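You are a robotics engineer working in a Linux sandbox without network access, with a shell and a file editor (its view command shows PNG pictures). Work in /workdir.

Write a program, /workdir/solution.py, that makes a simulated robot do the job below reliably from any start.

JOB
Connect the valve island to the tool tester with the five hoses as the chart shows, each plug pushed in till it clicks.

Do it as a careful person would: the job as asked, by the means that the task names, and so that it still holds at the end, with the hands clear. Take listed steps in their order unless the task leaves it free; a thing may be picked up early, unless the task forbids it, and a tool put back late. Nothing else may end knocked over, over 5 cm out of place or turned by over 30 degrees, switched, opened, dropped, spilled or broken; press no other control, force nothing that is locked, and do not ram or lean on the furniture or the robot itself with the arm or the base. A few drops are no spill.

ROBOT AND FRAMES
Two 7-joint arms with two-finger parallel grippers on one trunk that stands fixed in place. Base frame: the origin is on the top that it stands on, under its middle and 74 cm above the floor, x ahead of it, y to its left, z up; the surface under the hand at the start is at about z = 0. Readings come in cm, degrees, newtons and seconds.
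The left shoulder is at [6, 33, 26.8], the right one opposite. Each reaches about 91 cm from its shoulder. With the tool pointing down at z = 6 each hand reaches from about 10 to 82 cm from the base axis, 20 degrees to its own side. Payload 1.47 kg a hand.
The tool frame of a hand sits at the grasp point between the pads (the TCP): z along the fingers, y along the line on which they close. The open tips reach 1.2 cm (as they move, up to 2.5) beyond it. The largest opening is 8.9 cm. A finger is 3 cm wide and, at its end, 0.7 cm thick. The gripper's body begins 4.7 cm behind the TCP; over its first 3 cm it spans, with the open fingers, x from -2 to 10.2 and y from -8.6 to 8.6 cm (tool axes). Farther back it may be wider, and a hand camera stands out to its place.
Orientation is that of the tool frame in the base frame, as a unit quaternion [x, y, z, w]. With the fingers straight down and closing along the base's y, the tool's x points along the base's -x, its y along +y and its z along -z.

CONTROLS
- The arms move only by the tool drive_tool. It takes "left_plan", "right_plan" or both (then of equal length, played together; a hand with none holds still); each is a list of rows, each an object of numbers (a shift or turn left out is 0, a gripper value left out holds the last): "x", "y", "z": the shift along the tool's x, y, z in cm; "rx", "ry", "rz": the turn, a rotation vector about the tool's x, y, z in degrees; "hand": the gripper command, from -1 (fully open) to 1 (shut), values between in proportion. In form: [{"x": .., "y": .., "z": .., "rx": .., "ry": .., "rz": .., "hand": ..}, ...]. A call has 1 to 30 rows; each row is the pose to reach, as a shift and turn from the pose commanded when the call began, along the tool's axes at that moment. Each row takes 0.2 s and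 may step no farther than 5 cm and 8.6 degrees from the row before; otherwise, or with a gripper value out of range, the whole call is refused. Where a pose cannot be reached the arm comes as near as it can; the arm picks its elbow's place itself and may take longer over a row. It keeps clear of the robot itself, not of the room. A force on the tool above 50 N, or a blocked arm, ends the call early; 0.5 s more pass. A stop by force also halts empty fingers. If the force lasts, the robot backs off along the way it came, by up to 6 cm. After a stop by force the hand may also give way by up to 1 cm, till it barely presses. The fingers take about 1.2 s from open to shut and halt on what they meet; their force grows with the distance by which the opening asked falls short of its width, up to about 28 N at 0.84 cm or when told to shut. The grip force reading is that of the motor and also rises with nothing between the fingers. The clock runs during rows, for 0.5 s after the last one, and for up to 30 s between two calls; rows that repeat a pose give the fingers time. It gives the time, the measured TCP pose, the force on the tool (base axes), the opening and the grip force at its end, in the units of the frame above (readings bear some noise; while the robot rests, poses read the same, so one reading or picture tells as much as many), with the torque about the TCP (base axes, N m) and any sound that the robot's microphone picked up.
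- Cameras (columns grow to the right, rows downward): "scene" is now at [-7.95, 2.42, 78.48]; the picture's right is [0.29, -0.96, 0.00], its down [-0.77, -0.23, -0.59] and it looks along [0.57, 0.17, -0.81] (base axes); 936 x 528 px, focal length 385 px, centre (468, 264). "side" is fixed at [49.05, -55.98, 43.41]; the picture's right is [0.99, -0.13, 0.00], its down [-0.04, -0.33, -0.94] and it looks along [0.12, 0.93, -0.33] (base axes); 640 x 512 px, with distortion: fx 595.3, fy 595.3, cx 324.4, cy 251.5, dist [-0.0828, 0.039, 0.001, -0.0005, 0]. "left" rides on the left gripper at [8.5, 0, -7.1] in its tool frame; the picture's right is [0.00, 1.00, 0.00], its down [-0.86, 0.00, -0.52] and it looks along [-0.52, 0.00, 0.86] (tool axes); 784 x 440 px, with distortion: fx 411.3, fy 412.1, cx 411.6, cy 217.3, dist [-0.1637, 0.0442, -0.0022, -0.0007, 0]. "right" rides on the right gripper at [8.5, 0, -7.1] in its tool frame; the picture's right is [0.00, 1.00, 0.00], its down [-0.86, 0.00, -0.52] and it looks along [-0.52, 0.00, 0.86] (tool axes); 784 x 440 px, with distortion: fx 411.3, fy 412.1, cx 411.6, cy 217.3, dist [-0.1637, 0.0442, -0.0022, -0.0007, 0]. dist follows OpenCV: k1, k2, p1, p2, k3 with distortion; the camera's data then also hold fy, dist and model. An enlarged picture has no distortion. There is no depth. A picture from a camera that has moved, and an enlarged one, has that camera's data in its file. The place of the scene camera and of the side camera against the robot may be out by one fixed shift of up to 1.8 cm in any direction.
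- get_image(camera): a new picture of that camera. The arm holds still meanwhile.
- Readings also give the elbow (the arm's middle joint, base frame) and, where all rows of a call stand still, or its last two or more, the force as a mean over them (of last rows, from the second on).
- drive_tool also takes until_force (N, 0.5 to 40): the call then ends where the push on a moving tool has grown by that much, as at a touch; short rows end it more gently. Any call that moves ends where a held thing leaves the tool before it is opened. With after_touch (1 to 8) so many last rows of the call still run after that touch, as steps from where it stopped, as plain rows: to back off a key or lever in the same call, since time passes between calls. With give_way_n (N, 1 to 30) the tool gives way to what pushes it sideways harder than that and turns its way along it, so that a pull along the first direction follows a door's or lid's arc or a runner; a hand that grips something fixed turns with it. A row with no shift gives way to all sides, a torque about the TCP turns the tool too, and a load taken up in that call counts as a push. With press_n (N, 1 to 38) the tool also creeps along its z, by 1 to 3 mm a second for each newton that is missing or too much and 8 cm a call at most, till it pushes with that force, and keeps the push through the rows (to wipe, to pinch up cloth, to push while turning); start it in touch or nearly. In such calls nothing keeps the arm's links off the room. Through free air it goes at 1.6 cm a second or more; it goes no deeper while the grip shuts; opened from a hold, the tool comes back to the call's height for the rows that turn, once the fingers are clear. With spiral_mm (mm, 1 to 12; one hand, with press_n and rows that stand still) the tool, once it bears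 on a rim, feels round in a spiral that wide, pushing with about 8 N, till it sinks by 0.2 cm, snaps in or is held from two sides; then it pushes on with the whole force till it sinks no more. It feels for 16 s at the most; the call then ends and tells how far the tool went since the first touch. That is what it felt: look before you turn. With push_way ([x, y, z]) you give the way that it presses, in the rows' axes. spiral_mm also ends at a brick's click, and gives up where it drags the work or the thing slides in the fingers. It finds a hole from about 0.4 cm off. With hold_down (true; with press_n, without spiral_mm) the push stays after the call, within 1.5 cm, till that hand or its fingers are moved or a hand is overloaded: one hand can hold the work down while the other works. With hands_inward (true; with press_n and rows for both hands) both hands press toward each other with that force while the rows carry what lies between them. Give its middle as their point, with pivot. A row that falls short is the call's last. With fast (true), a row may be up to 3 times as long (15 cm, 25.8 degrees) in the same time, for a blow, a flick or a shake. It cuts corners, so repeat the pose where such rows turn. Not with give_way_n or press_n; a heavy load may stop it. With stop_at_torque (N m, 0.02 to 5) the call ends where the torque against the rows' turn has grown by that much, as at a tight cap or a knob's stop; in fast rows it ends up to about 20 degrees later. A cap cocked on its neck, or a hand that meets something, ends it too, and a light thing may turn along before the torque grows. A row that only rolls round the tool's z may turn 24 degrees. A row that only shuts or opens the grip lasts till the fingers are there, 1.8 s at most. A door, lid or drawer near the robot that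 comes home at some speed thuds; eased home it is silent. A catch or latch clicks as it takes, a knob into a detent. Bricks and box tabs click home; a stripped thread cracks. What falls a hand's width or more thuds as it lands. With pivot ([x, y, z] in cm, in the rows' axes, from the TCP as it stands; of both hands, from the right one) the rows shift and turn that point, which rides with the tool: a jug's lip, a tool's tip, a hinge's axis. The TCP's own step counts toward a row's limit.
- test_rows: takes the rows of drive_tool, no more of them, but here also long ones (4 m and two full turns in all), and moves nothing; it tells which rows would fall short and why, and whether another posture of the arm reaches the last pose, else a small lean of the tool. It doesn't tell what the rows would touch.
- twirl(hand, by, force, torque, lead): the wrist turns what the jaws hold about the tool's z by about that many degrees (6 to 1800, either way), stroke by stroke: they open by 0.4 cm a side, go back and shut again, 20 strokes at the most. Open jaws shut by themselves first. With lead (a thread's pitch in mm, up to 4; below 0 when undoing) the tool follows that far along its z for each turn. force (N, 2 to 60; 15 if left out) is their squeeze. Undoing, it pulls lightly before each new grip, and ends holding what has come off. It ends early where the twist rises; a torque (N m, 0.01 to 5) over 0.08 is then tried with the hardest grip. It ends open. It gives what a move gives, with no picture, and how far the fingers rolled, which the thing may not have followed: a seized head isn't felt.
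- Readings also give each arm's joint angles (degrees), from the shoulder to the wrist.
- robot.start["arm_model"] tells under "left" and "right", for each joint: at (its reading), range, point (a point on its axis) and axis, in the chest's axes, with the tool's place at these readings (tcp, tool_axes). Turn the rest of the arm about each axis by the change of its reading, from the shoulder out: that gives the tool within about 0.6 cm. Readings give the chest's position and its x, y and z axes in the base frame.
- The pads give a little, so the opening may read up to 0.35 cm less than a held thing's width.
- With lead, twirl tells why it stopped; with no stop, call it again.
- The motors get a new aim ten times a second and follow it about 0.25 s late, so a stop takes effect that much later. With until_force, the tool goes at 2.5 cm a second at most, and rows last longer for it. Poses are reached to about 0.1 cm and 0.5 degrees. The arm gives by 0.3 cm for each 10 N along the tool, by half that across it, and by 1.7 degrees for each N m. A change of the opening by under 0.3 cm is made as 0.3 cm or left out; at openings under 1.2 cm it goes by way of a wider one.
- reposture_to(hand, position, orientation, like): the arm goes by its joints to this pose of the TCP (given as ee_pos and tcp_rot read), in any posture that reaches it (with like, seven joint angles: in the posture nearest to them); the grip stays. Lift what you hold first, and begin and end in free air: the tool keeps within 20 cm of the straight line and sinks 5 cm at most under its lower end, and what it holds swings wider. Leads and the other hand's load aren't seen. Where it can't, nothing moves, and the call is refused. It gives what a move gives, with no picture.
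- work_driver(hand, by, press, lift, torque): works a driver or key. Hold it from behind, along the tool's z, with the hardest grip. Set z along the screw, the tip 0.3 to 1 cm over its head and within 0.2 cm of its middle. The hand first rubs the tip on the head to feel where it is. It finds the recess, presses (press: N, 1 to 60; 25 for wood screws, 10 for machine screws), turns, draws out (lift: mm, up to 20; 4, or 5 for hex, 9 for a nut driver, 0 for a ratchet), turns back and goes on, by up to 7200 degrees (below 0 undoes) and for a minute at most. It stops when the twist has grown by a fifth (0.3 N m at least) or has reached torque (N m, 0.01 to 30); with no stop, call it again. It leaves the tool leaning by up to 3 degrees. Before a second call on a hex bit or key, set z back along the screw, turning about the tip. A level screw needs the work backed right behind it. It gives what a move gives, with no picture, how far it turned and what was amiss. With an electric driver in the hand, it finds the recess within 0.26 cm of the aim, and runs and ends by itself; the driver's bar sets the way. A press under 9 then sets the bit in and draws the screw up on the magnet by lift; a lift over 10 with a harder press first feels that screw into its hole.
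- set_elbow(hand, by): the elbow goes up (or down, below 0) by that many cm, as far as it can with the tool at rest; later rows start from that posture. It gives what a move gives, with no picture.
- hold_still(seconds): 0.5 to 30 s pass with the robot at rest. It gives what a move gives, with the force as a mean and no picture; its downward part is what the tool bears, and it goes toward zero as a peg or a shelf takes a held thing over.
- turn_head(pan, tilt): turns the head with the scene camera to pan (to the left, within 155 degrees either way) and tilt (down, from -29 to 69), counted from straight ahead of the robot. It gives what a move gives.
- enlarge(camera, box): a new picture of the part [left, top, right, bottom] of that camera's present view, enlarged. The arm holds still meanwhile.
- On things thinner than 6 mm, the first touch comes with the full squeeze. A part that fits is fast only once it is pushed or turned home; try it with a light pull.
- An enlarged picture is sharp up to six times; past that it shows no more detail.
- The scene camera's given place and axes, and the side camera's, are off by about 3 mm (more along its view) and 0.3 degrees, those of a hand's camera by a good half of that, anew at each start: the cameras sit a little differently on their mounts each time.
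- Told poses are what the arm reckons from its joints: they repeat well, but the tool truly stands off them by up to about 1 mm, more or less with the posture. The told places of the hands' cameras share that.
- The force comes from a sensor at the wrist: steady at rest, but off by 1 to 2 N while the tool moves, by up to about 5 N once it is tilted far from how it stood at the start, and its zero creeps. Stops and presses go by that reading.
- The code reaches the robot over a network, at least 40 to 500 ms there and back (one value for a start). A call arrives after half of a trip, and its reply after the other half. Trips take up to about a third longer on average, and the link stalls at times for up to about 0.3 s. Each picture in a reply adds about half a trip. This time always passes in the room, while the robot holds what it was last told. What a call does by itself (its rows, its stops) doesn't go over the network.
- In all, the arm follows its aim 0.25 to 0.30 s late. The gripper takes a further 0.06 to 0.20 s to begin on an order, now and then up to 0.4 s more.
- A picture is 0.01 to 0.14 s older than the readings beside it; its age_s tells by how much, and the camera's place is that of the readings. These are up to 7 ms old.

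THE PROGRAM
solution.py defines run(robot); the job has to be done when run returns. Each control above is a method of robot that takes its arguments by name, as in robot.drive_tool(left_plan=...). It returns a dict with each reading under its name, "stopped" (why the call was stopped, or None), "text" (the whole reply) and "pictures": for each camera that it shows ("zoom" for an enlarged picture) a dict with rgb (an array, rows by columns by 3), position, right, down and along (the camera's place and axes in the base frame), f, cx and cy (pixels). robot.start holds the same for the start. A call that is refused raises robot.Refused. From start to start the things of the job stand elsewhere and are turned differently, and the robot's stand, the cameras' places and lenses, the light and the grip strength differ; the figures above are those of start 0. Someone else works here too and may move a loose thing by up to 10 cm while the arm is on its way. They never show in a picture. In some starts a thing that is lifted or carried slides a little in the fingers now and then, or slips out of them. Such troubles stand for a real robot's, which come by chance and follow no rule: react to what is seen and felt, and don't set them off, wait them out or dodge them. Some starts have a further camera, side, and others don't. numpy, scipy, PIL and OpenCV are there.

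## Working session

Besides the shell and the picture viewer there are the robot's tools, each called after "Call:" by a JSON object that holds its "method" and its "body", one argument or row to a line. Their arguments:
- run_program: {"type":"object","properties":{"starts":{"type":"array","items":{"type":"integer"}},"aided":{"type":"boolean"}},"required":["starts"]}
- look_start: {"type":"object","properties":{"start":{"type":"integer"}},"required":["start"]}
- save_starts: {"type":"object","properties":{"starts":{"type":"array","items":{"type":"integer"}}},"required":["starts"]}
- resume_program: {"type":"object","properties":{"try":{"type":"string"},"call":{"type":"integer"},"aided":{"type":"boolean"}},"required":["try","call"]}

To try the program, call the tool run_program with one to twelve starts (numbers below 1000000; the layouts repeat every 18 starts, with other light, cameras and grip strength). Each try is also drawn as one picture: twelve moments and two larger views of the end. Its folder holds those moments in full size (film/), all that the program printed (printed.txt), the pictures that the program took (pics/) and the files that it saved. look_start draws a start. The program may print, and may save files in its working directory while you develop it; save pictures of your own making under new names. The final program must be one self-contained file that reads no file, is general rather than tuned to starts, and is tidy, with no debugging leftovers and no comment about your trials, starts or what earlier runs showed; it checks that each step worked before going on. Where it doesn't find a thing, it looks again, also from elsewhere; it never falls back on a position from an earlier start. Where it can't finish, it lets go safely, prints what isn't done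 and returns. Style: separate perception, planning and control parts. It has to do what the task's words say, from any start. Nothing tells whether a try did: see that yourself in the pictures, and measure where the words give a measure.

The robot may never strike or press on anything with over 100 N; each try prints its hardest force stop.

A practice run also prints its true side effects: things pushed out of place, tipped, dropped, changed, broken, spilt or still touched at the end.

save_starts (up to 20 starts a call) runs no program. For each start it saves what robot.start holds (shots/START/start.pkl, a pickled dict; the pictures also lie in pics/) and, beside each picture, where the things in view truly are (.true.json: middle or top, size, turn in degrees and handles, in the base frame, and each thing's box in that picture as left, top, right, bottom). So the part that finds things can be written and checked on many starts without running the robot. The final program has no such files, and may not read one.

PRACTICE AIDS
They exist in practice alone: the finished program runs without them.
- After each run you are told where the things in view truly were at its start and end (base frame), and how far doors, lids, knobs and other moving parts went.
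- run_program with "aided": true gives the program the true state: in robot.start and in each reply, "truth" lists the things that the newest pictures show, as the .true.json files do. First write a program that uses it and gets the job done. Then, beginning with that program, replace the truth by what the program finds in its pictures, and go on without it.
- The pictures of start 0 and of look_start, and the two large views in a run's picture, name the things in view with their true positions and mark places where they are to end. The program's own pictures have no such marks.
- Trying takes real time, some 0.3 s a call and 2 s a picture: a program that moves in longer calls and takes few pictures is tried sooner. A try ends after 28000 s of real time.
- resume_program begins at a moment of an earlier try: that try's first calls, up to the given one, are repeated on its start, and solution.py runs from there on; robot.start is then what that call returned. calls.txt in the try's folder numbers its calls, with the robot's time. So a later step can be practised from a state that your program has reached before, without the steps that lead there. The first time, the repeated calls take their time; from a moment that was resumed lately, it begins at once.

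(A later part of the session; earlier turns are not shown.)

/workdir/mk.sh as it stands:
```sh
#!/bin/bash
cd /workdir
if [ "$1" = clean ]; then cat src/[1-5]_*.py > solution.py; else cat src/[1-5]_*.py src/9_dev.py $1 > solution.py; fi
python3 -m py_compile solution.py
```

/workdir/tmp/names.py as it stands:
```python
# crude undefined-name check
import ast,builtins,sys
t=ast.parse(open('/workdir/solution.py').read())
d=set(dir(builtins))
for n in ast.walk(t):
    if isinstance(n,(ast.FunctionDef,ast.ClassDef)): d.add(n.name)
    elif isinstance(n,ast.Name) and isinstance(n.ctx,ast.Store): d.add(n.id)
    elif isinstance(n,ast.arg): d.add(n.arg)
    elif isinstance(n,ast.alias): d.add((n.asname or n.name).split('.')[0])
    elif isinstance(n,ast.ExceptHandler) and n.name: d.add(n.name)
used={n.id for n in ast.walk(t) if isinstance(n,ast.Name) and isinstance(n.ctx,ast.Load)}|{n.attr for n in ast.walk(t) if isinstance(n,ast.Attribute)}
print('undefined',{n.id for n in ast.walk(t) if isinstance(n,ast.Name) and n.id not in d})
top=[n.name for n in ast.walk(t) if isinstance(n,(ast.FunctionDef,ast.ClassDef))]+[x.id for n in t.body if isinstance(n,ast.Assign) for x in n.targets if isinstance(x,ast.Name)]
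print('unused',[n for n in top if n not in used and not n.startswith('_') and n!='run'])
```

```bash
cd /workdir && ./mk.sh && python3 tmp/names.py; wc -l solution.py src/*.py; cat src/3_planning.py
```

```text
undefined set()
unused []
  1653 solution.py
   199 src/1_geometry.py
   476 src/2_perception.py
   285 src/3_planning.py
   223 src/4_control.py
   396 src/5_job.py
    74 src/9_dev.py
  3306 total
# ----------------------------------------------------------------------------------------------
# Planning: the arm's posture
# ----------------------------------------------------------------------------------------------

ELBOW_OUT = np.array([80.0, 40.0, -80.0, 110.0, 30.0, 80.0, 0.0])
POLE_FOOT = np.array([-3.0, 0.0, 0.0])


def plan_posture(model, pose, head):
    """Joint angles for a pose in the base frame, or None.

    The elbow swings away from the chart, as far as the pole of the robot's head leaves room.
    """
    pole, joints = np.linspace(POLE_FOOT, head, 30), ELBOW_OUT
    for swivel in range(64, -25, -8):
        joints = model.solve(pose, swivel, joints)
        if joints is None:
            return None
        shoulder, elbow, wrist = model.chain(joints)[0][[1, 3, 5]]
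        links = np.vstack([np.linspace(shoulder, elbow, 10), np.linspace(elbow, wrist, 10)])
        if joints[0] < 0:
            # The same posture, with the shoulder tipped back instead of turned round.
            joints = wrapped(joints * (1, -1, 1, 1, 1, 1, 1) + (180, 0, 180, 0, 0, 0, 0))
        within = np.all((joints > model.limits[:, 0] + 8) & (joints < model.limits[:, 1] - 10)) and joints[2] < 20
        if within and np.linalg.norm(links[:, None] - pole, axis=-1).min() > 16.0:
            return joints
    return None


# ----------------------------------------------------------------------------------------------
# Planning: grasps
# ----------------------------------------------------------------------------------------------

PLUG_LEAN = 8.0             # keeps the hand's body off the box while a plug goes in
PLUG_OPENINGS = (2.5, 2.05)
HOSE_OPENING = 1.7
GRIP_BEHIND_TIP = 3.5
FINGERTIPS = np.array([0.0, 0.0, FINGER_END])


@dataclass
class Grasp:
    plug: Plug
    spot: np.ndarray            # where the fingers come down
    direction: np.ndarray       # of the hose there, toward the plug's tip
    reach: float                # how far the spot is from the plug's tip
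    opening: float
    heading: float
    lean: float = 0.0
    roll: float = 0.0
    shift: tuple = (0.0, 0.0)   # where it takes the thing, if that is only to be laid down again
    turn: float = 0.0

    @property
    def on_plug(self):
        return self.reach < 5.0

    @property
    def width(self):
        return BODY_WIDTH if self.on_plug else HOSE_WIDTH

    @property
    def pose(self):
        """The tool's pose astride the thing, with the fingers' lowest edge on the table."""
        axes = tool_axes(self.heading, self.lean, self.roll)
        height = np.abs(axes[2, :2]) @ (FINGER_HALF_WIDTH, self.opening / 2 + FINGER_THICKNESS)
        pose = Pose.placing(FINGERTIPS, [*self.spot, self.width / 2], axes)
        return pose.backed((self.width / 2 - height) / axes[2, 2])

    @property
    def goal(self):
        return replace(self, spot=self.spot + self.shift, heading=self.heading + self.turn)


def hand_points(opening):
    """Points on the hand's outline, in its tool frame."""
    gap = opening / 2
    sections = [(2.5, 1.6, gap + 0.7), (1.2, 1.6, gap + 1.5), (-0.7, 1.6, gap + 1.6), (-2.5, 1.6, gap + 2.0),
                (-3.5, 1.2, gap + 3.4), (-4.6, 1.2, gap + 5.3), (-5.6, 1.2, gap + 5.2), (-5.0, 2.8, 5.2),
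                (-8.0, 3.1, 5.3), (-12.0, 3.5, 5.2), (-8.3, 5.8, 1.9)]
    points = [(a * x, b * y, z) for z, x, y in sections for a in (-1, 0, 1) for b in (-1, 0, 1)]
    return np.array(points + [(x, y, -6.5) for x in (7.0, 9.0, 10.6) for y in (-2.2, 2.2)])


def crowding(table, grasp, margin):
    """The share of the fingers' room that is taken up; the fingers thicken upward, so plugs need more."""
    def strips(inner, outer, length):
        across = np.linspace(inner, outer, 8)
        return placed(patch_points((-length, length, 18), np.r_[-across, across]), grasp.spot, grasp.direction)

    gap, back = grasp.opening / 2, grasp.opening / 2 + FINGER_THICKNESS
    length = FINGER_HALF_WIDTH + 0.2 + (0.0 if grasp.on_plug else margin)
    taken = [table.read(table.things, strips(max(gap - 0.1, grasp.width / 2 + 0.35), back + 0.35, length)),
             table.read(table.bulky, strips(back, back + 0.7 + 0.04 * abs(grasp.roll), length))]
    if not grasp.on_plug:
        # The nipple of a plug nearby may lie hidden under the hose.
        taken.append(table.others(grasp.plug.colour, strips(0.0, gap, length + NIPPLE_LENGTH)))
    return max((part > 0.5).mean() for part in taken)


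def grasp_fits(bench, table, grasp, caution=1.0):
    """Whether the fingers have room there, and the hand stays over the table and off the boxes."""
    outline = hand_points(grasp.opening)
    return (all(bench.inside_table(stop.spot) > 0.3 and bench.clearance(stop.pose.apply(outline)) > 0.2 + 0.2 * caution
                for stop in (grasp, grasp.goal))
            and crowding(table, grasp, 0.5 * caution) < 0.03 - 0.015 * caution)


def plug_grasps(plug):
    """Grasps from which a plug can be pushed into a port."""
    return [Grasp(plug, plug.tip - GRIP_BEHIND_TIP * plug.direction, plug.direction, GRIP_BEHIND_TIP, opening,
                  heading_of(-plug.direction), PLUG_LEAN) for opening in PLUG_OPENINGS]


def hose_grasps(plug, best_reach, farthest):
    """Grasps along a plug's hose, the more handy ones first."""
    grasps = []
    for index in range(4, len(plug.hose) - 4, 2):
        reach = np.linalg.norm(plug.tip - plug.hose[0]) + index * TableMap.TRACE_STEP
        direction = plug.hose[index - 4] - plug.hose[index + 4]
        direction /= np.linalg.norm(direction)
        spot = plug.hose[index - 2:index + 3].mean(axis=0)
        grasps += [Grasp(plug, spot, direction, reach, HOSE_OPENING, heading)
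                   for heading in (heading_of(direction), heading_of(-direction))
                   if reach <= farthest and abs(heading) < 135]
    return sorted(grasps, key=lambda grasp: abs(grasp.reach - best_reach) + abs(grasp.heading - 90) / 40)


def grasps_near(table, grasp):
    """Grasps that are nearly the same as one that was planned from an older look."""
    def moved(spot, direction, **changes):
        turn = wrapped(heading_of(direction) - heading_of(grasp.direction))
        return replace(grasp, spot=spot, direction=direction, heading=grasp.heading + turn, **changes)

    colour, found = grasp.plug.colour, []
    if grasp.on_plug:
        found = [moved(plug.tip - grasp.reach * plug.direction, plug.direction, plug=plug, opening=opening)
                 for plug in table.plugs(colour) for opening in (grasp.opening, min(PLUG_OPENINGS))]
    for offset in () if grasp.on_plug else (0.0, 1.2, -1.2, 2.4, -2.4):
        hose = table.hose_at(colour, grasp.spot - offset * grasp.direction)
        if hose is not None and grasp.reach + offset > 6.5:
            found.append(moved(hose[0], hose[1] * np.sign(hose[1] @ grasp.direction), reach=grasp.reach + offset))
    return [new for new in found
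            if np.linalg.norm(new.spot - grasp.spot) < 3.0 and abs(new.heading - grasp.heading) < 25]


def wall_grasps(bench, plugs):
    """Grasps on a hose that lies along the boxes, with the wrist rolled away from them."""
    ranked = []
    for plug in plugs:
        on_plug = [Grasp(plug, plug.middle, plug.direction, NIPPLE_LENGTH + BODY_LENGTH / 2, 2.3, heading)
                   for heading in (heading_of(plug.direction), heading_of(-plug.direction))]
        for grasp in on_plug + hose_grasps(plug, 0.0, 26.0):
            shift = (bench.face + 13 - grasp.spot[0], -2.0)
            for roll in (0, 8, 16, 22, 28) if grasp.on_plug else (0, 6, 11):
                # Far along the bench the stretched arm comes near the chart.
                cost = roll / grasp.width + 0.1 * grasp.spot[1] + (50 if grasp.spot[1] > bench.last - 4 else 0)
                ranked.append((cost, replace(grasp, roll=roll * np.sign(grasp.heading), shift=shift)))
    return [grasp for _, grasp in sorted(ranked, key=lambda entry: entry[0]) if grasp.spot[0] < bench.face + 9]


# ----------------------------------------------------------------------------------------------
# Planning: where the hoses wait
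# ----------------------------------------------------------------------------------------------

WHOLE_LENGTH = HOSE_LENGTH + BODY_LENGTH + NIPPLE_LENGTH
NEAREST_Y = 4.0             # the hand stays this far along the bench, clear of the robot's pole and other arm


def lane_range(bench):
    """The least and the greatest x for a hose that waits beside the boxes."""
    return bench.face + 3.5, min(bench.front - 7.5, bench.face + 24)


def plan_lanes(bench, plugs):
    """The x of a lane for each colour, in the order in which the hoses lie."""
    order = sorted(plugs, key=lambda colour: np.mean([plug.middle[0] for plug in plugs[colour]] or lane_range(bench)))
    return dict(zip(order, np.linspace(*lane_range(bench), len(order))))


def is_in_the_way(bench, plugs):
    """Whether a loose hose lies where the finished loops are to lie, or may do so unseen."""
    if not any(plug.is_far_end for plug in plugs):
        return any(plug.middle[1] > bench.first + 3 - HOSE_LENGTH for plug in plugs)
    return any(plug.middle[1] > bench.first + (5.0 if plug.middle[0] > bench.face + 7 else -1.8) for plug in plugs)


def staging_cost(colour, lane, waiting, bench):
    """How much drawing this hose into its lane would stir the other waiting hoses."""
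    others = np.vstack([np.empty((0, 2))] + [np.vstack([plug.tip, plug.middle, plug.hose])
                                             for other, plugs in waiting.items() if other != colour for plug in plugs])
    in_lane = (np.abs(others[:, 0] - lane) < 2.0) & (others[:, 1] < bench.first + 2)
    return 4 * max(plug.covered for plug in waiting[colour]) + min(0.1 * in_lane.sum(), 2.0)


def staging_grasps(bench, plugs):
    """Grasps near a hose's near end, from which one pull takes it far enough."""
    near = min(plugs, key=lambda plug: plug.middle[1])
    reach = max(11.0, WHOLE_LENGTH + NEAREST_Y + 1.0 - bench.first)
    if near.is_far_end:
        return hose_grasps(near, WHOLE_LENGTH - reach, 42.0)[:24]
    return hose_grasps(near, reach, 26.0)


def staging_path(bench, grasp, lane, obstacle):
    """The fingers' way that draws a hose into its lane, with its far tip just beside the boxes."""
    end_x = lane + 0.4 * (lane_range(bench)[1] - lane)
    far_tip = max(bench.first - 1.0, obstacle[1] + 7.5 + WHOLE_LENGTH if end_x > obstacle[0] - 8 else -np.inf)
    end_y = max(far_tip - (grasp.reach if grasp.plug.is_far_end else WHOLE_LENGTH - grasp.reach), NEAREST_Y - 1)
    entry_y = max(grasp.spot[1] - max(5.0, 0.6 * abs(lane - grasp.spot[0])), end_y)
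    entry_x = np.interp(entry_y, (end_y, end_y + 32), (end_x, lane))
    if entry_y > bench.first - 6:
        entry_x = max(entry_x, bench.face + 7.5)
    axes = tool_axes(90.0 * np.sign(grasp.heading))
    return [Pose.placing(FINGERTIPS, [x, y, 5.0], axes) for x, y in ((entry_x, entry_y), (end_x, end_y))]


def urgency(bench, plug, port):
    """A far end that is in the way goes first, then those on top, those whose tails land clear, the outer ones."""
    landing = port.place[1] - 0.7 * HOSE_LENGTH - bench.first
    return plug.is_far_end, is_in_the_way(bench, [plug]), plug.covered < 0.3, max(landing, 0.0), plug.middle[0]


def retrieving_grasps(bench, plug, port):
    """Grasps that lay a plugged-in hose back along the table."""
    grasps = []
    for grasp in hose_grasps(plug, 42.0, 42.0):
        place = port.place[:2] + (0.82 * grasp.reach - 2) * direction_of(-55.0)
        turn = np.clip(wrapped(-75.0 - heading_of(-grasp.direction)), -130 - grasp.heading, 130 - grasp.heading)
        if grasp.reach > 18 and bench.inside_table(grasp.spot) > 2.0 and abs(grasp.heading) < 100:
            grasps.append(replace(grasp, shift=place - grasp.spot, turn=turn))
    return grasps


def carry_path(bench, start, goal):
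    """The way from a lifted plug to above a port; a trailing hose is kept off the table's edge."""
    above = Pose(np.array([goal.position[0] + 3, goal.position[1], start.position[2]]), goal.axes)
    heading, path = heading_of(start.axes[:, 0]), []
    if abs(heading + 90) < 45:
        first, last = start.position[1] + 12, above.position[1] - 7
        for y in np.linspace(first, last, max(int((last - first) / 20) + 2, 0)):
            x = np.clip(start.position[0] - 4, bench.face + 8.5, bench.front - 16)
            path.append(Pose(np.array([x, y, start.position[2]]), tool_axes(-85.0, PLUG_LEAN)))
    return path + [above]


def clear_spot_shift(bench, table, plug, least, anchor):
    """The shortest shift, of that length at least, that brings a plug to where the fingers have room for it, or None."""
    shifts = np.array([(dx, dy) for dx in np.arange(-14, 14.1, 1.0) for dy in np.arange(-4, 14.1, 1.0)])
    for shift in shifts[np.argsort(np.linalg.norm(shifts, axis=1))]:
        moved = Plug(plug.colour, plug.middle + shift, plug.direction)
        grasp = replace(plug_grasps(moved)[0], opening=5.0)
        room = placed(patch_points((-4, 4, 17), np.linspace(-3.2, 3.2, 15)), moved.middle, moved.direction)
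        slack = anchor is None or np.linalg.norm(moved.middle - anchor.place[:2]) < HOSE_LENGTH - 5
        if (slack and np.linalg.norm(shift) > least and bench.inside_table(moved.middle) > 4 and table.sees(room).all()
                and table.others(plug.colour, room).max() < 0.5
                and bench.clearance(grasp.pose.apply(hand_points(grasp.opening))) > 0.5):
            return shift
    return None



def carrying_grasps(bench, table, plugs, least, anchor):
    """Grasps that carry one of some plugs by its hose to a clear spot."""
    for plug in plugs:
        shift = clear_spot_shift(bench, table, plug, least, anchor)
        for grasp in hose_grasps(plug, 8.0, 15.0 if anchor is None else 26.0) if shift is not None else ():
            yield replace(grasp, shift=shift)


def withdrawing_grasps(plugs):
    """Grasps that pull one of some plugs back by its hose."""
    return [replace(grasp, shift=-7.0 * grasp.direction) for plug in plugs for grasp in hose_grasps(plug, 15.0, 42.0)]


def clearing_grasps(plugs, loose):
    """Grasps that pull a loose hose along itself, away from one of some plugs that it crowds."""
    for plug in plugs:
        end = np.vstack([plug.tip, plug.middle, plug.hose[:25]])
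        for other in loose:
            gap = np.linalg.norm(np.vstack([other.tip, other.middle, other.hose])[:, None] - end, axis=-1).min()
            for grasp in hose_grasps(other, 15.0, 42.0) if other.colour != plug.colour and gap < 2.5 else ():
                away = np.sign((grasp.spot - plug.middle) @ grasp.direction)
                yield replace(grasp, shift=8.0 * away * grasp.direction)
```

```bash
cd /workdir && cat src/5_job.py
```

```text
# ----------------------------------------------------------------------------------------------
# The job
# ----------------------------------------------------------------------------------------------

SEARCH_HEADING = -45.0      # the bench lies across the robot's left front
SEARCH_STATIONS = ((29, 52), (30, 68), (29, 60), (29, 42), (35, 50), (24, 52), (26, 74), (35, 66))
CHART_VIEWS = ((14, -10, 36, 70, -10), (16, -20, 38, 70, -25), (15, -2, 32, 76, -2), (12, -6, 42, 62, -8))
SURVEY_SHIFTS = ((0, 0, 0), (-2, 7, -3), (1, -9, 0), (-1, 14, 2), (2, -16, -4))
PARKED = np.array([-110.0, -15.0, 0.0, 95.0, 0.0, 100.0])    # the idle arm, drawn in and turned aside
TRAVEL_HEIGHT = 14.0
CARRY_HEIGHT = 10.0
HOVER = 10.0
PROBES = ((0, 0), (0, 1), (0, -1), (1, 0), (-1, 0), (0, 2), (0, -2), (1, 1), (-1, -1), (-1, 1), (1, -1))
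PROBE_STEP = 0.28
INSERT_AXES = tool_axes(0.0, PLUG_LEAN)
HELD_TIP = np.array([-3.5, 0.0, 2.6])       # where a well-held plug's tip is in the tool frame
NIPPLE_BULGE = 0.2          # how far the nipple's outline shows beyond its tip
SEATED_GAP = 0.3
INSPECTION_VIEWS = (((10, 0, 22), 36), ((6, -5, 24), 26))
MOST_PULLS = 4
MOST_STEPS = 90
MOST_SETBACKS_IN_A_ROW = 12


class Job:
    def __init__(self, robot):
        self.robot = robot
        frame = turn_about_z(SEARCH_HEADING)
        self.arm, self.idle_arm = Arm(robot, "left", frame), Arm(robot, "right", frame)
        self.bench = None
        self.wiring = {}
        self.connected = set()      # the ports that have their plug
        self.seated = set()         # those whose plug is known to be home
        self.lanes = {}
        self.pulls = Counter()      # how often each hose has been drawn aside
        self.aim_error = np.zeros(3)
        self.setbacks = 0
        self.failed_spots = []
        self.freeing_moves = 0

    # Getting to know the bench.

    def make_room(self):
        """Swing the right arm aside and bring the left one over the bench."""
        model = self.idle_arm.model
        for shoulder in np.linspace(model.home[0], PARKED[0], 4):
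            joints = np.r_[shoulder, PARKED[1:], model.home[6]]
            self.idle_arm.reposture(model.chain(joints)[2], joints)
        self.arm.rise(46.0, opening=FULL_OPENING)
        self.arm.travel(Pose(np.array([20.0, 50.0, 44.0]), tool_axes(0.0)))

    def search_ports(self):
        """Look along the bench till both rows of ports are found; the same pictures set the camera true."""
        arm, rows, cameras = self.arm, [], []
        arm.mount_error = np.zeros(3)
        for x, y in SEARCH_STATIONS:
            for place, tilt in (((x - 7, y, 24), 42), ((x, y, 19), 62)):
                arm.travel(Pose.viewing(place, tilt))
                cameras.append(arm.look())
            row = find_port_row(cameras[-2:], np.arange(x - 30, x - 15, 0.4), np.arange(y - 20, y + 20, 0.12),
                                np.arange(0.5, 9, 0.12), rows)
            if row is not None:
                rows.append(row)
            if len(rows) == 2:
                arm.mount_error = mount_error(cameras, arm.pose)
                return sorted(rows, key=lambda row: row[0, 1])
        raise Setback("the ports weren't found")

    def measure_ports(self, row):
        """Take a close look at a row of ports: their places and their labels."""
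        middle = row.mean(axis=0)
        corners = [row[0] + (0, -2.6, -2), row[-1] + (0, 2.6, -2), row[0] + (0, -2.6, 4), row[-1] + (0, 2.6, 4)]
        for heading in (0.0, -12.0, -24.0, -36.0):
            # Both views have the same axes, so an error in the camera's mount shifts all ports alike.
            poses = [Pose.viewing(middle + turn_about_z(heading) @ offset, 59, heading)
                     for offset in ((12.5, 0, 16.0), (16.0, 0, 11.0))]
            if any(self.arm.posture(pose.shifted([1.0, 1.0, 0])) is None for pose in poses):
                continue
            cameras = []
            for pose in poses:
                self.arm.travel(pose)
                cameras.append(self.arm.zoom(corners))
            places = refine_port_row(cameras, row)
            if places is not None:
                pitch = places[1, 1] - places[0, 1]
                return [Port(place, port_label(cameras[1], place, pitch)) for place in places]
        raise Setback("a row of ports couldn't be measured")

    def read_wiring(self):
        middle = np.array([self.bench.face, (self.bench.first + self.bench.last) / 2, 0.0])
        lines = {}
        for *offset, tilt, heading in CHART_VIEWS:
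            self.arm.travel(Pose.viewing(middle + offset, tilt, heading))
            seen = read_chart(self.arm.look(past_fingers=True), middle + (-20, -3, 18))
            lines.update({colour: labels for colour, labels in seen.items() if is_legible(labels, self.bench.ports)})
            wiring = match_chart(lines, self.bench.ports) if len(lines) == HOSE_COUNT else None
            if wiring:
                return wiring
        raise Setback("the chart couldn't be read")

    def learn_bench(self):
        self.make_room()
        rows = [self.measure_ports(row) for row in self.search_ports()[::-1]][::-1]
        self.bench = Bench(rows)
        self.wiring = self.read_wiring()

    # Looking at the hoses.

    def survey(self):
        """Look down on the table, from another place after a setback: its map, and the loose plugs by colour."""
        arm, bench = self.arm, self.bench
        arm.rise(TRAVEL_HEIGHT, opening=2.4 if abs(arm.width - 2.4) > 0.8 else None)
        place = np.array([bench.face + 23, bench.first + (3 if self.connected else 12), 50.0])
        place += SURVEY_SHIFTS[self.setbacks % len(SURVEY_SHIFTS)]
        arm.travel(Pose.viewing(place, 21))
        camera = arm.look()
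        if np.isinf(bench.front):
            bench.front, bench.end = table_edges(camera, bench)
        table = TableMap(camera, bench, (bench.face - 6, place[1] - 46), (42, 96), 10)
        plugs = {}
        for colour, ports in self.wiring.items():
            seated = [table.seated_plug(colour, port) for port in ports if port in self.connected]
            if len(seated) < 2:
                plugs[colour] = table.plugs(colour, seated)
        return table, plugs

    def inspect(self, ports):
        """Look down on some ports of a row: how far their plugs stand off their seats, for those that show."""
        colours = {port: colour for colour, pair in self.wiring.items() for port in pair}
        middle, gaps = np.mean([port.place for port in ports], axis=0), {}
        self.arm.rise(TRAVEL_HEIGHT + 4, opening=2.4)
        for offset, tilt in INSPECTION_VIEWS:
            self.arm.travel(Pose.viewing(middle + offset, tilt))
            camera = self.arm.zoom([ports[0].place + (-1, -6, 0), ports[-1].place + (8, 6, 0)])
            for port in ports:
                gap = plug_gap(camera, port, colours[port], white_of(camera.rgb))
                if gap is not None:
                    gaps[port] = min(gap, gaps.get(port, gap))
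            if all(gaps.get(port, np.inf) < SEATED_GAP for port in ports):
                break
        return gaps

    def look_again(self, grasp):
        """From close above a grasp, that grasp as the thing now lies."""
        self.arm.travel(grasp.pose.backed(HOVER))
        table = TableMap(self.arm.look(), self.bench, grasp.spot - 9, (18, 18), 22)
        for new in grasps_near(table, grasp):
            if grasp_fits(self.bench, table, new, caution=0.0):
                return new
        raise Setback(f"the {COLOURS[grasp.plug.colour]} hose doesn't lie as it did")

    # Handling the hoses.

    def first_fitting(self, table, grasps):
        """The first grasp that has room, is within reach and hasn't failed twice."""
        for grasp in grasps:
            failures = sum(np.linalg.norm(grasp.spot - spot) < 1.2 for spot in self.failed_spots)
            poses = grasp.pose, grasp.pose.backed(HOVER), grasp.goal.pose
            if (failures < 2 and grasp_fits(self.bench, table, grasp)
                    and all(self.arm.posture(pose) is not None for pose in poses)):
                return grasp
        return None

    def take(self, grasp):
        """Take hold of a plug or a hose; tells the grasp as it was made and the table's height."""
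        self.failed_spots.append(grasp.spot)
        grasp = self.look_again(grasp)
        self.arm.follow(grasp.pose.backed(7.5), opening=grasp.opening)
        table_height = touch_down(self.arm, grasp.pose) - grasp.pose.position[2]
        close_on(self.arm, grasp)
        return grasp, table_height

    def shift(self, grasp):
        """Take a hose or a plug and lay it down a little way off."""
        grasp, _ = self.take(grasp)
        goal = grasp.goal.pose
        self.arm.follow(grasp.pose.backed(5.5), goal.shifted(5 * UP))
        check_hold(self.arm, grasp)
        lay_down(self.arm, goal.position[2] + 0.5, grasp.opening)

    def draw_aside(self, grasp):
        """Take a hose and draw it into its lane."""
        grasp, _ = self.take(grasp)
        self.pulls[grasp.plug.colour] += 1
        other_base = self.idle_arm.model.points[0] @ self.arm.frame
        self.arm.follow(grasp.pose.backed(5.0))
        self.arm.glide(*staging_path(self.bench, grasp, self.lanes[grasp.plug.colour], other_base))
        check_hold(self.arm, grasp)
        lay_down(self.arm, grasp.pose.position[2] + 0.5, grasp.opening)

    def stage_one(self, table, waiting):
        """Draw one of the hoses that are in the way into its lane, or first off the boxes; tells if it could."""
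        order = sorted(waiting, key=lambda colour: staging_cost(colour, self.lanes[colour], waiting, self.bench))
        grasp = self.first_fitting(table, chain(*(staging_grasps(self.bench, waiting[colour]) for colour in order),
                                                *(wall_grasps(self.bench, waiting[colour]) for colour in order)))
        if grasp is None:
            return False
        if any(grasp.shift) and grasp.plug.is_far_end:
            self.shift(grasp)
        else:
            self.draw_aside(grasp)
        return True

    def free_plug(self, table, plugs, loose, anchor=None):
        """Give the fingers room at one of some plugs; each further try goes about it differently."""
        carrying = carrying_grasps(self.bench, table, plugs, 2.0 + 3.0 * (self.freeing_moves % 4), anchor)
        clearing = clearing_grasps(plugs, loose)
        # A hose that is plugged in at one end springs aside when it is pulled back, so that comes last.
        withdrawing = withdrawing_grasps(plugs) if anchor is None or self.setbacks > 2 else []
        if self.freeing_moves % 3 == 2:
            grasps = chain(clearing, carrying, withdrawing)
        else:
            grasps = chain(carrying, withdrawing if anchor is None else [], clearing, withdrawing)
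        grasp = self.first_fitting(table, grasps)
        if grasp is None:
            raise Setback("no plug can be freed")
        self.freeing_moves += 1
        self.shift(grasp)

    def retrieve(self, table, colour, port):
        """Lay a hose that is plugged in at one end back along the table, so that its other end shows."""
        plug = table.seated_plug(colour, port)
        table.trace(plug)
        grasp = self.first_fitting(table, retrieving_grasps(self.bench, plug, port))
        if grasp is None:
            raise Setback(f"the {COLOURS[colour]} hose's free end is out of sight")
        self.shift(grasp)

    # Plugging in.

    def see_tip(self, tip):
        camera = self.arm.zoom(self.arm.pose.apply([tip + (-2.2, -1, 0), tip + (2.6, 1, 0)]))
        return held_tip(camera, self.arm.pose, tip[2])

    def connect(self, table, grasp, port, anchor=None):
        """Take a plug and push it into a port till it clicks; failing that, bring it over a clear spot."""
        arm = self.arm
        grasp, table_height = self.take(grasp)
        tip = (np.r_[grasp.plug.tip, table_height + BODY_WIDTH / 2] - arm.pose.position) @ arm.pose.axes * (1, 0, 1)
        first_seen = self.see_tip(tip)
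        if first_seen is None or abs(first_seen - tip[0] + NIPPLE_BULGE) > 0.4:
            first_seen = tip[0] - NIPPLE_BULGE
        lifted = arm.pose.shifted(UP * (CARRY_HEIGHT - arm.pose.position[2]))
        path = [lifted] + carry_path(self.bench, lifted, Pose.placing(tip, port.place + (1.0, 0, 0), INSERT_AXES))
        arm.follow(lifted)
        for pose in path[1:]:
            check_hold(arm, grasp)
            arm.travel(pose)
        if not self.insert(grasp, port, tip, first_seen):
            arm.follow(path[-1])
            arm.travel(path[-2])
            held = Plug(grasp.plug.colour, path[-2].position[:2], -direction_of(heading_of(path[-2].axes[:, 0])))
            shift = clear_spot_shift(self.bench, table, held, 0.0, anchor)
            if shift is not None:
                arm.follow(path[-2].shifted([*shift, 0.0]))
            raise Setback("a plug didn't go in")
        arm.grip(2.3)
        self.connected.add(port)
        self.freeing_moves = 0
        if port not in self.seated:
            self.settle([port])

    def insert(self, grasp, port, tip, first_seen):
        """Feel for the hole with the held plug, and push it home. Tells whether it is in the hole."""
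        arm = self.arm
        for probe in PROBES:
            check_hold(arm, grasp)
            seen = self.see_tip(tip)
            slide = 0.0 if seen is None else seen - first_seen
            if abs(slide) > (0.5 if self.setbacks < 2 else 1.3):
                break
            now = slid_tip(tip, slide)
            aim = port.place + self.aim_error + PROBE_STEP * np.r_[0, probe]
            standoff = 0.7 + 0.6 * abs(slide)
            arm.follow(Pose.placing(now, aim + (standoff + 0.6, 0, 0), INSERT_AXES), step=2.0)
            arm.follow(Pose.placing(now, aim + (standoff, 0, 0), INSERT_AXES))
            seated, sunk = push_home(arm, now, aim)
            if seated:
                self.seated.add(port)
                if abs(slide) < 0.25:
                    self.aim_error = (self.aim_error + arm.pose.apply(now) + (NIPPLE_LENGTH, 0, 0) - port.place) / 2
            if seated or sunk > 0.45:
                return True
            arm.nudge([max(aim[0] + standoff + 0.6 - arm.pose.apply(now)[0], 0.1), 0, 0])
        return False

    def reseat(self, port, gap):
        """Take a plug that sits only part way in its port, and push it home."""
        arm, hole = self.arm, port.place + self.aim_error
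        pose = Pose.placing(HELD_TIP + (-0.2, 0, 0), hole + (gap - NIPPLE_LENGTH, 0, 0), INSERT_AXES)
        arm.travel(pose.backed(HOVER))
        arm.follow(pose.backed(3.0), opening=2.4)
        if arm.nudge(3.0 * INSERT_AXES[:, 2], step=0.4, until_force=5.0):
            raise Setback("the fingers came down on something")
        arm.grip(0.0)
        if arm.width > 1.2 and push_home(arm, HELD_TIP, hole, entered=True)[0]:
            self.seated.add(port)
        arm.grip(2.3)

    def settle(self, ports):
        """See which ports of a row have their plugs home, and push on those that are only part way in."""
        gaps = self.inspect(ports)
        self.connected -= set(ports) - set(gaps)
        self.seated = (self.seated - set(ports)) | {port for port, gap in gaps.items() if gap < SEATED_GAP}
        for port, gap in gaps.items():
            if port not in self.seated:
                self.reseat(port, gap)

    # The order of work.

    def finish_hose(self, table, colour, plugs, loose):
        """Go on with a hose that has one end plugged in."""
        anchor, port = sorted(self.wiring[colour], key=lambda port: port not in self.connected)
        if not plugs:
            if self.setbacks == 0:
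                raise Setback(f"the {COLOURS[colour]} hose's free end is out of sight")
            return self.retrieve(table, colour, anchor)
        grasp = self.first_fitting(table, plug_grasps(plugs[0]))
        if grasp is None:
            return self.free_plug(table, plugs, loose, anchor)
        self.connect(table, grasp, port, anchor)

    def begin_hose(self, table, loose):
        """Plug the far end of a waiting hose into its farther port; after many setbacks either end will do."""
        ends = [plug for plug in loose if plug.is_far_end or self.setbacks > 4]
        ends.sort(key=lambda plug: urgency(self.bench, plug, self.wiring[plug.colour][0]), reverse=True)
        grasp = self.first_fitting(table, [grasp for plug in ends for grasp in plug_grasps(plug)])
        if grasp is None:
            return self.free_plug(table, ends, loose)
        self.connect(table, grasp, self.wiring[grasp.plug.colour][0])

    def handle_next(self):
        """Look at the table and do the next thing with a hose."""
        table, plugs = self.survey()
        self.lanes = self.lanes or plan_lanes(self.bench, plugs)
        begun = [colour for colour in plugs if self.connected & set(self.wiring[colour])]
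        loose = [plug for colour in plugs if colour not in begun for plug in plugs[colour]]
        waiting = {colour: found for colour, found in plugs.items()
                   if colour not in begun and self.pulls[colour] < MOST_PULLS and is_in_the_way(self.bench, found)}
        if self.setbacks <= MOST_SETBACKS_IN_A_ROW / 2 and self.stage_one(table, waiting):
            return
        if begun:
            self.finish_hose(table, begun[0], plugs[begun[0]], loose)
        else:
            self.begin_hose(table, loose)

    def advance(self):
        """Do the next step of the job; tells whether all is done and checked."""
        if not self.wiring:
            self.learn_bench()
        elif len(self.connected) < len(self.bench.ports):
            self.handle_next()
        else:
            for row in self.bench.rows:
                self.settle(row)
            if self.connected - self.seated:
                raise Setback("a plug won't go home")
            return len(self.seated) == len(self.bench.ports)
        return False

    def let_go(self):
        """Lay down whatever the fingers hold, and lift the hand clear."""
        with suppress(Setback, self.robot.Refused):
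            if self.arm.holds_something and self.arm.pose.position[0] > self.bench.face + 5:
                lay_down(self.arm, FINGER_END + 1.5, 2.4)
            else:
                self.arm.grip(2.4)
            self.arm.rise(TRAVEL_HEIGHT + 6)

    def work(self):
        """Do the job; tells what kept it from being finished, or None."""
        trouble = "it took too many steps"
        for _ in range(MOST_STEPS):
            try:
                if self.advance():
                    trouble = None
                    break
                self.setbacks, self.failed_spots = 0, []
            except (Setback, self.robot.Refused) as setback:
                self.let_go()
                self.setbacks += 1
                if self.setbacks == MOST_SETBACKS_IN_A_ROW:
                    trouble = str(setback)
                    break
        self.let_go()
        return trouble


def run(robot):
    job = Job(robot)
    trouble = job.work()
    if trouble is None:
        print("All five hoses are connected as the chart shows.")
    else:
        left = [COLOURS[colour] for colour, ports in job.wiring.items() if set(ports) - job.seated]
        print(f"Not done ({trouble}). Hoses not connected at both ends: {', '.join(left) or 'all'}.")
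```

Call:
{"method": "run_program", "body": {
  "starts": [2,10,15,17,28,20]
}}

```text
start 2: the program ran to its end; ended at 728 s after 555 calls; force stops 0; side effects: red hose a on the floor; red hose b on the floor; picture: runs/019_start2/film.png
truly, at the start (base frame, cm): blue hose middle [40.0, 24.6, 0.4]; blue hose plug middle [24.0, 8.3, 0.7], turned 135.0 degrees; blue hose plug middle [56.1, 40.8, 0.7], turned 135.0 degrees; green hose middle [42.2, 20.0, 0.4]; green hose plug middle [26.8, 3.1, 0.7], turned -43.0 degrees; green hose plug middle [57.7, 36.7, 0.7], turned 137.0 degrees; red hose middle [63.8, 17.6, 0.4]; red hose plug middle [47.7, 1.5, 0.7], turned 135.0 degrees; red hose plug middle [80.1, 33.7, 0.7], turned 135.0 degrees; yellow hose middle [51.6, 16.2, 0.6]; yellow hose plug middle [35.2, 0.4, 0.7], turned 132.0 degrees; yellow hose plug middle [66.1, 33.5, 0.7], turned 134.0 degrees; black hose middle [57.5, 20.5, 0.5]; black hose plug middle [43.2, 2.7, 0.7], turned -40.0 degrees; black hose plug middle [73.6, 36.7, 0.7], turned -49.0 degrees; air line chart middle [31.6, 49.0, 16.8], turned 45.0 degrees
truly, at the end (base frame, cm): blue hose middle [51.1, 20.7, 1.6]; blue hose plug middle [32.7, 21.5, 4.2], turned 51.0 degrees; blue hose plug middle [65.6, 35.7, 0.7], turned 155.0 degrees; green hose middle [49.5, 22.3, 2.7]; green hose plug middle [35.2, 24.0, 4.1], turned 54.0 degrees; green hose plug middle [49.0, 37.7, 4.2], turned 48.0 degrees; red hose middle [54.9, -12.7, -73.6]; red hose plug middle [68.7, 5.5, -73.3], turned 136.0 degrees; red hose plug middle [45.9, -33.3, -73.3], turned 165.0 degrees; yellow hose middle [57.4, 31.8, 3.1]; yellow hose plug middle [40.3, 29.2, 4.2], turned -132.0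 degrees; yellow hose plug middle [59.1, 48.0, 4.2], turned -132.0 degrees; black hose middle [57.2, 29.8, 2.1]; black hose plug middle [42.8, 31.7, 4.2], turned -133.0 degrees; black hose plug middle [54.0, 42.9, 4.2], turned 42.0 degrees; air line chart middle [31.6, 49.0, 16.8], turned 45.0 degrees
Not done (no plug can be freed). Hoses not connected at both ends: red.

start 10: the program ran to its end; ended at 876 s after 574 calls; force stops 0; side effects: none; picture: runs/019_start10/film.png
truly, at the start (base frame, cm): blue hose middle [53.3, 23.1, 0.4]; blue hose plug middle [37.4, 6.9, 0.7], turned 139.0 degrees; blue hose plug middle [69.5, 39.0, 0.7], turned 140.0 degrees; green hose middle [50.8, 34.6, 0.4]; green hose plug middle [33.5, 19.7, 0.7], turned -49.0 degrees; green hose plug middle [68.1, 49.4, 0.7], turned 131.0 degrees; red hose middle [67.8, 22.2, 0.4]; red hose plug middle [51.5, 6.2, 0.7], turned 134.0 degrees; red hose plug middle [84.2, 38.1, 0.7], turned 134.0 degrees; yellow hose middle [53.2, 22.9, 0.6]; yellow hose plug middle [42.0, 3.0, 0.7], turned 148.0 degrees; yellow hose plug middle [64.4, 42.9, 0.7], turned 149.0 degrees; black hose middle [62.0, 26.0, 0.4]; black hose plug middle [45.0, 10.8, 0.8], turned 155.0 degrees; black hose plug middle [76.4, 43.5, 0.7], turned 145.0 degrees; air line chart middle [33.4, 50.7, 16.8], turned 41.0 degrees
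truly, at the end (base frame, cm): blue hose middle [52.6, 26.7, 3.6]; blue hose plug middle [36.2, 25.0, 4.1], turned 56.0 degrees; blue hose plug middle [55.0, 43.9, 4.1], turned 58.0 degrees; green hose middle [52.9, 25.8, 2.7]; green hose plug middle [38.7, 27.6, 4.2], turned 55.0 degrees; green hose plug middle [52.5, 41.3, 4.2], turned 52.0 degrees; red hose middle [58.2, 32.8, 2.2]; red hose plug middle [41.3, 30.2, 4.2], turned -132.0 degrees; red hose plug middle [60.1, 48.9, 4.2], turned -131.0 degrees; yellow hose middle [60.9, 35.2, 3.1]; yellow hose plug middle [43.8, 32.7, 4.2], turned -133.0 degrees; yellow hose plug middle [62.6, 51.5, 4.2], turned 25.0 degrees; black hose middle [60.9, 33.5, 2.2]; black hose plug middle [46.4, 35.2, 4.2], turned -132.0 degrees; black hose plug middle [57.5, 46.4, 4.2], turned -114.0 degrees; air line chart middle [33.4, 50.7, 16.8], turned 41.0 degrees
All five hoses are connected as the chart shows.

start 15: the program ran to its end; ended at 654 s after 532 calls; force stops 0; side effects: red hose a on the floor; red hose b on the floor; picture: runs/019_start15/film.png
truly, at the start (base frame, cm): blue hose middle [58.4, 29.3, 0.4]; blue hose plug middle [42.3, 13.0, 0.7], turned 136.0 degrees; blue hose plug middle [74.6, 45.4, 0.7], turned 135.0 degrees; green hose middle [50.2, 34.3, 0.4]; green hose plug middle [32.7, 19.9, 0.7], turned -60.0 degrees; green hose plug middle [63.6, 52.4, 0.7], turned -28.0 degrees; red hose middle [55.3, 19.3, 0.5]; red hose plug middle [36.8, 5.9, 0.7], turned 129.0 degrees; red hose plug middle [74.4, 31.7, 0.7], turned 122.0 degrees; yellow hose middle [47.8, 28.2, 0.4]; yellow hose plug middle [29.9, 14.0, 0.7], turned -51.0 degrees; yellow hose plug middle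 [65.8, 42.4, 0.7], turned -55.0 degrees; black hose middle [56.5, 18.0, 0.4]; black hose plug middle [42.6, -0.2, 0.7], turned -42.0 degrees; black hose plug middle [69.6, 36.8, 0.7], turned 145.0 degrees; air line chart middle [37.3, 54.9, 16.8], turned 45.0 degrees
truly, at the end (base frame, cm): blue hose middle [53.3, 27.8, 2.4]; blue hose plug middle [36.2, 25.1, 4.1], turned -122.0 degrees; blue hose plug middle [55.0, 43.9, 4.2], turned -10.0 degrees; green hose middle [54.3, 27.1, 2.6]; green hose plug middle [38.7, 27.6, 4.1], turned -127.0 degrees; green hose plug middle [52.4, 41.3, 4.2], turned -5.0 degrees; red hose middle [28.0, -24.9, -73.6]; red hose plug middle [50.6, -22.6, -73.3], turned -83.0 degrees; red hose plug middle [5.8, -29.0, -73.3], turned -73.0 degrees; yellow hose middle [60.9, 35.2, 3.1]; yellow hose plug middle [43.9, 32.7, 4.1], turned -121.0 degrees; yellow hose plug middle [62.6, 51.5, 4.2], turned -119.0 degrees; black hose middle [60.8, 33.5, 2.0]; black hose plug middle [46.4, 35.2, 4.2], turned -132.0 degrees; black hose plug middle [57.5, 46.4, 4.2], turned 33.0 degrees; air line chart middle [37.3, 54.9, 16.8], turned 45.0 degrees
Not done (no plug can be freed). Hoses not connected at both ends: red.

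start 17: the program ran to its end; ended at 848 s after 606 calls; force stops 0; side effects: none; picture: runs/019_start17/film.png
truly, at the start (base frame, cm): blue hose middle [47.4, 25.3, 0.6]; blue hose plug middle [35.0, 6.1, 0.7], turned 141.0 degrees; blue hose plug middle [57.1, 45.9, 0.8], turned 134.0 degrees; green hose middle [52.9, 38.0, 0.4]; green hose plug middle [38.8, 20.1, 0.7], turned -39.0 degrees; green hose plug middle [67.2, 55.8, 0.7], turned -37.0 degrees; red hose middle [59.1, 19.6, 0.4]; red hose plug middle [42.8, 3.5, 0.7], turned 134.0 degrees; red hose plug middle [75.5, 35.4, 0.7], turned 134.0 degrees; yellow hose middle [49.5, 28.4, 0.4]; yellow hose plug middle [33.4, 12.2, 0.7], turned -42.0 degrees; yellow hose plug middle [65.8, 44.3, 0.7], turned -43.0 degrees; black hose middle [62.8, 27.8, 0.4]; black hose plug middle [46.6, 11.6, 0.7], turned -45.0 degrees; black hose plug middle [79.2, 43.7, 0.7], turned 135.0 degrees; air line chart middle [34.2, 57.8, 16.8], turned 29.0 degrees
truly, at the end (base frame, cm): blue hose middle [52.4, 26.7, 3.2]; blue hose plug middle [36.2, 25.1, 4.2], turned 46.0 degrees; blue hose plug middle [55.0, 43.8, 4.1], turned 114.0 degrees; green hose middle [54.2, 27.2, 2.2]; green hose plug middle [38.7, 27.6, 4.2], turned -134.0 degrees; green hose plug middle [52.5, 41.3, 4.2], turned 43.0 degrees; red hose middle [58.3, 32.8, 2.2]; red hose plug middle [41.3, 30.2, 4.2], turned -131.0 degrees; red hose plug middle [60.1, 48.9, 4.2], turned -59.0 degrees; yellow hose middle [27.7, -5.4, 0.5]; yellow hose plug middle [11.9, -21.8, 0.8], turned -59.0 degrees; yellow hose plug middle [46.4, 7.0, 0.7], turned -60.0 degrees; black hose middle [29.7, -5.9, 0.5]; black hose plug middle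 [14.0, -22.4, 0.8], turned -80.0 degrees; black hose plug middle [48.5, 6.4, 0.7], turned -58.0 degrees
Not done (no plug can be freed). Hoses not connected at both ends: yellow, black.

start 28: the program ran to its end; ended at 864 s after 680 calls; force stops 0; side effects: none; picture: runs/019_start28/film.png
truly, at the start (base frame, cm): blue hose middle [53.3, 23.1, 0.4]; blue hose plug middle [37.4, 6.9, 0.7], turned 139.0 degrees; blue hose plug middle [69.5, 39.0, 0.7], turned 140.0 degrees; green hose middle [50.8, 34.6, 0.4]; green hose plug middle [33.5, 19.7, 0.7], turned -49.0 degrees; green hose plug middle [68.1, 49.4, 0.7], turned 131.0 degrees; red hose middle [67.8, 22.2, 0.4]; red hose plug middle [51.5, 6.3, 0.7], turned 134.0 degrees; red hose plug middle [84.2, 38.1, 0.7], turned 134.0 degrees; yellow hose middle [53.2, 22.9, 0.6]; yellow hose plug middle [42.0, 3.0, 0.7], turned 148.0 degrees; yellow hose plug middle [64.4, 42.9, 0.7], turned 149.0 degrees; black hose middle [62.0, 26.1, 0.4]; black hose plug middle [45.0, 10.8, 0.8], turned 155.0 degrees; black hose plug middle [76.4, 43.5, 0.7], turned 145.0 degrees; air line chart middle [33.4, 50.7, 16.8], turned 41.0 degrees
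truly, at the end (base frame, cm): blue hose middle [52.5, 26.7, 3.2]; blue hose plug middle [36.2, 25.0, 4.1], turned 56.0 degrees; blue hose plug middle [55.0, 43.8, 4.1], turned 61.0 degrees; green hose middle [54.0, 27.1, 2.1]; green hose plug middle [38.7, 27.6, 4.2], turned 43.0 degrees; green hose plug middle [52.4, 41.3, 4.2], turned -134.0 degrees; red hose middle [58.3, 32.8, 2.3]; red hose plug middle [41.3, 30.2, 4.2], turned -131.0 degrees; red hose plug middle [60.1, 48.9, 4.2], turned -31.0 degrees; yellow hose middle [60.9, 35.2, 2.7]; yellow hose plug middle [43.8, 32.7, 4.2], turned -133.0 degrees; yellow hose plug middle [62.6, 51.5, 4.2], turned 43.0 degrees; black hose middle [59.4, 31.8, 2.8]; black hose plug middle [46.4, 35.2, 4.1], turned 51.0 degrees; black hose plug middle [57.5, 46.4, 4.1], turned 78.0 degrees; air line chart middle [33.4, 50.7, 16.8], turned 41.0 degrees
All five hoses are connected as the chart shows.

start 20: the program ran to its end; ended at 871 s after 554 calls; force stops 0; side effects: none; picture: runs/019_start20/film.png
truly, at the start (base frame, cm): blue hose middle [40.0, 24.6, 0.4]; blue hose plug middle [24.0, 8.3, 0.7], turned 135.0 degrees; blue hose plug middle [56.1, 40.8, 0.7], turned 135.0 degrees; green hose middle [42.2, 20.0, 0.4]; green hose plug middle [26.8, 3.1, 0.7], turned -43.0 degrees; green hose plug middle [57.7, 36.7, 0.7], turned 137.0 degrees; red hose middle [63.8, 17.6, 0.4]; red hose plug middle [47.7, 1.5, 0.7], turned 135.0 degrees; red hose plug middle [80.1, 33.7, 0.7], turned 135.0 degrees; yellow hose middle [51.6, 16.2, 0.6]; yellow hose plug middle [35.2, 0.4, 0.7], turned 132.0 degrees; yellow hose plug middle [66.1, 33.5, 0.7], turned 134.0 degrees; black hose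 middle [57.5, 20.5, 0.5]; black hose plug middle [43.2, 2.7, 0.7], turned -40.0 degrees; black hose plug middle [73.6, 36.7, 0.7], turned -49.0 degrees; air line chart middle [31.6, 49.0, 16.8], turned 45.0 degrees
truly, at the end (base frame, cm): blue hose middle [49.0, 23.2, 3.6]; blue hose plug middle [32.6, 21.5, 4.2], turned 47.0 degrees; blue hose plug middle [51.5, 40.3, 4.2], turned 53.0 degrees; green hose middle [49.6, 22.4, 2.5]; green hose plug middle [35.2, 24.0, 4.1], turned 57.0 degrees; green hose plug middle [49.0, 37.6, 4.2], turned 47.0 degrees; red hose middle [54.2, 28.3, 3.2]; red hose plug middle [37.8, 26.6, 4.1], turned 58.0 degrees; red hose plug middle [56.6, 45.4, 4.1], turned 56.0 degrees; yellow hose middle [57.4, 31.8, 2.9]; yellow hose plug middle [40.3, 29.2, 4.2], turned -132.0 degrees; yellow hose plug middle [59.1, 48.0, 4.2], turned -113.0 degrees; black hose middle [57.3, 29.9, 2.0]; black hose plug middle [42.8, 31.7, 4.2], turned -134.0 degrees; black hose plug middle [54.0, 42.9, 4.2], turned 41.0 degrees; air line chart middle [31.6, 49.0, 16.8], turned 45.0 degrees
All five hoses are connected as the chart shows.
```

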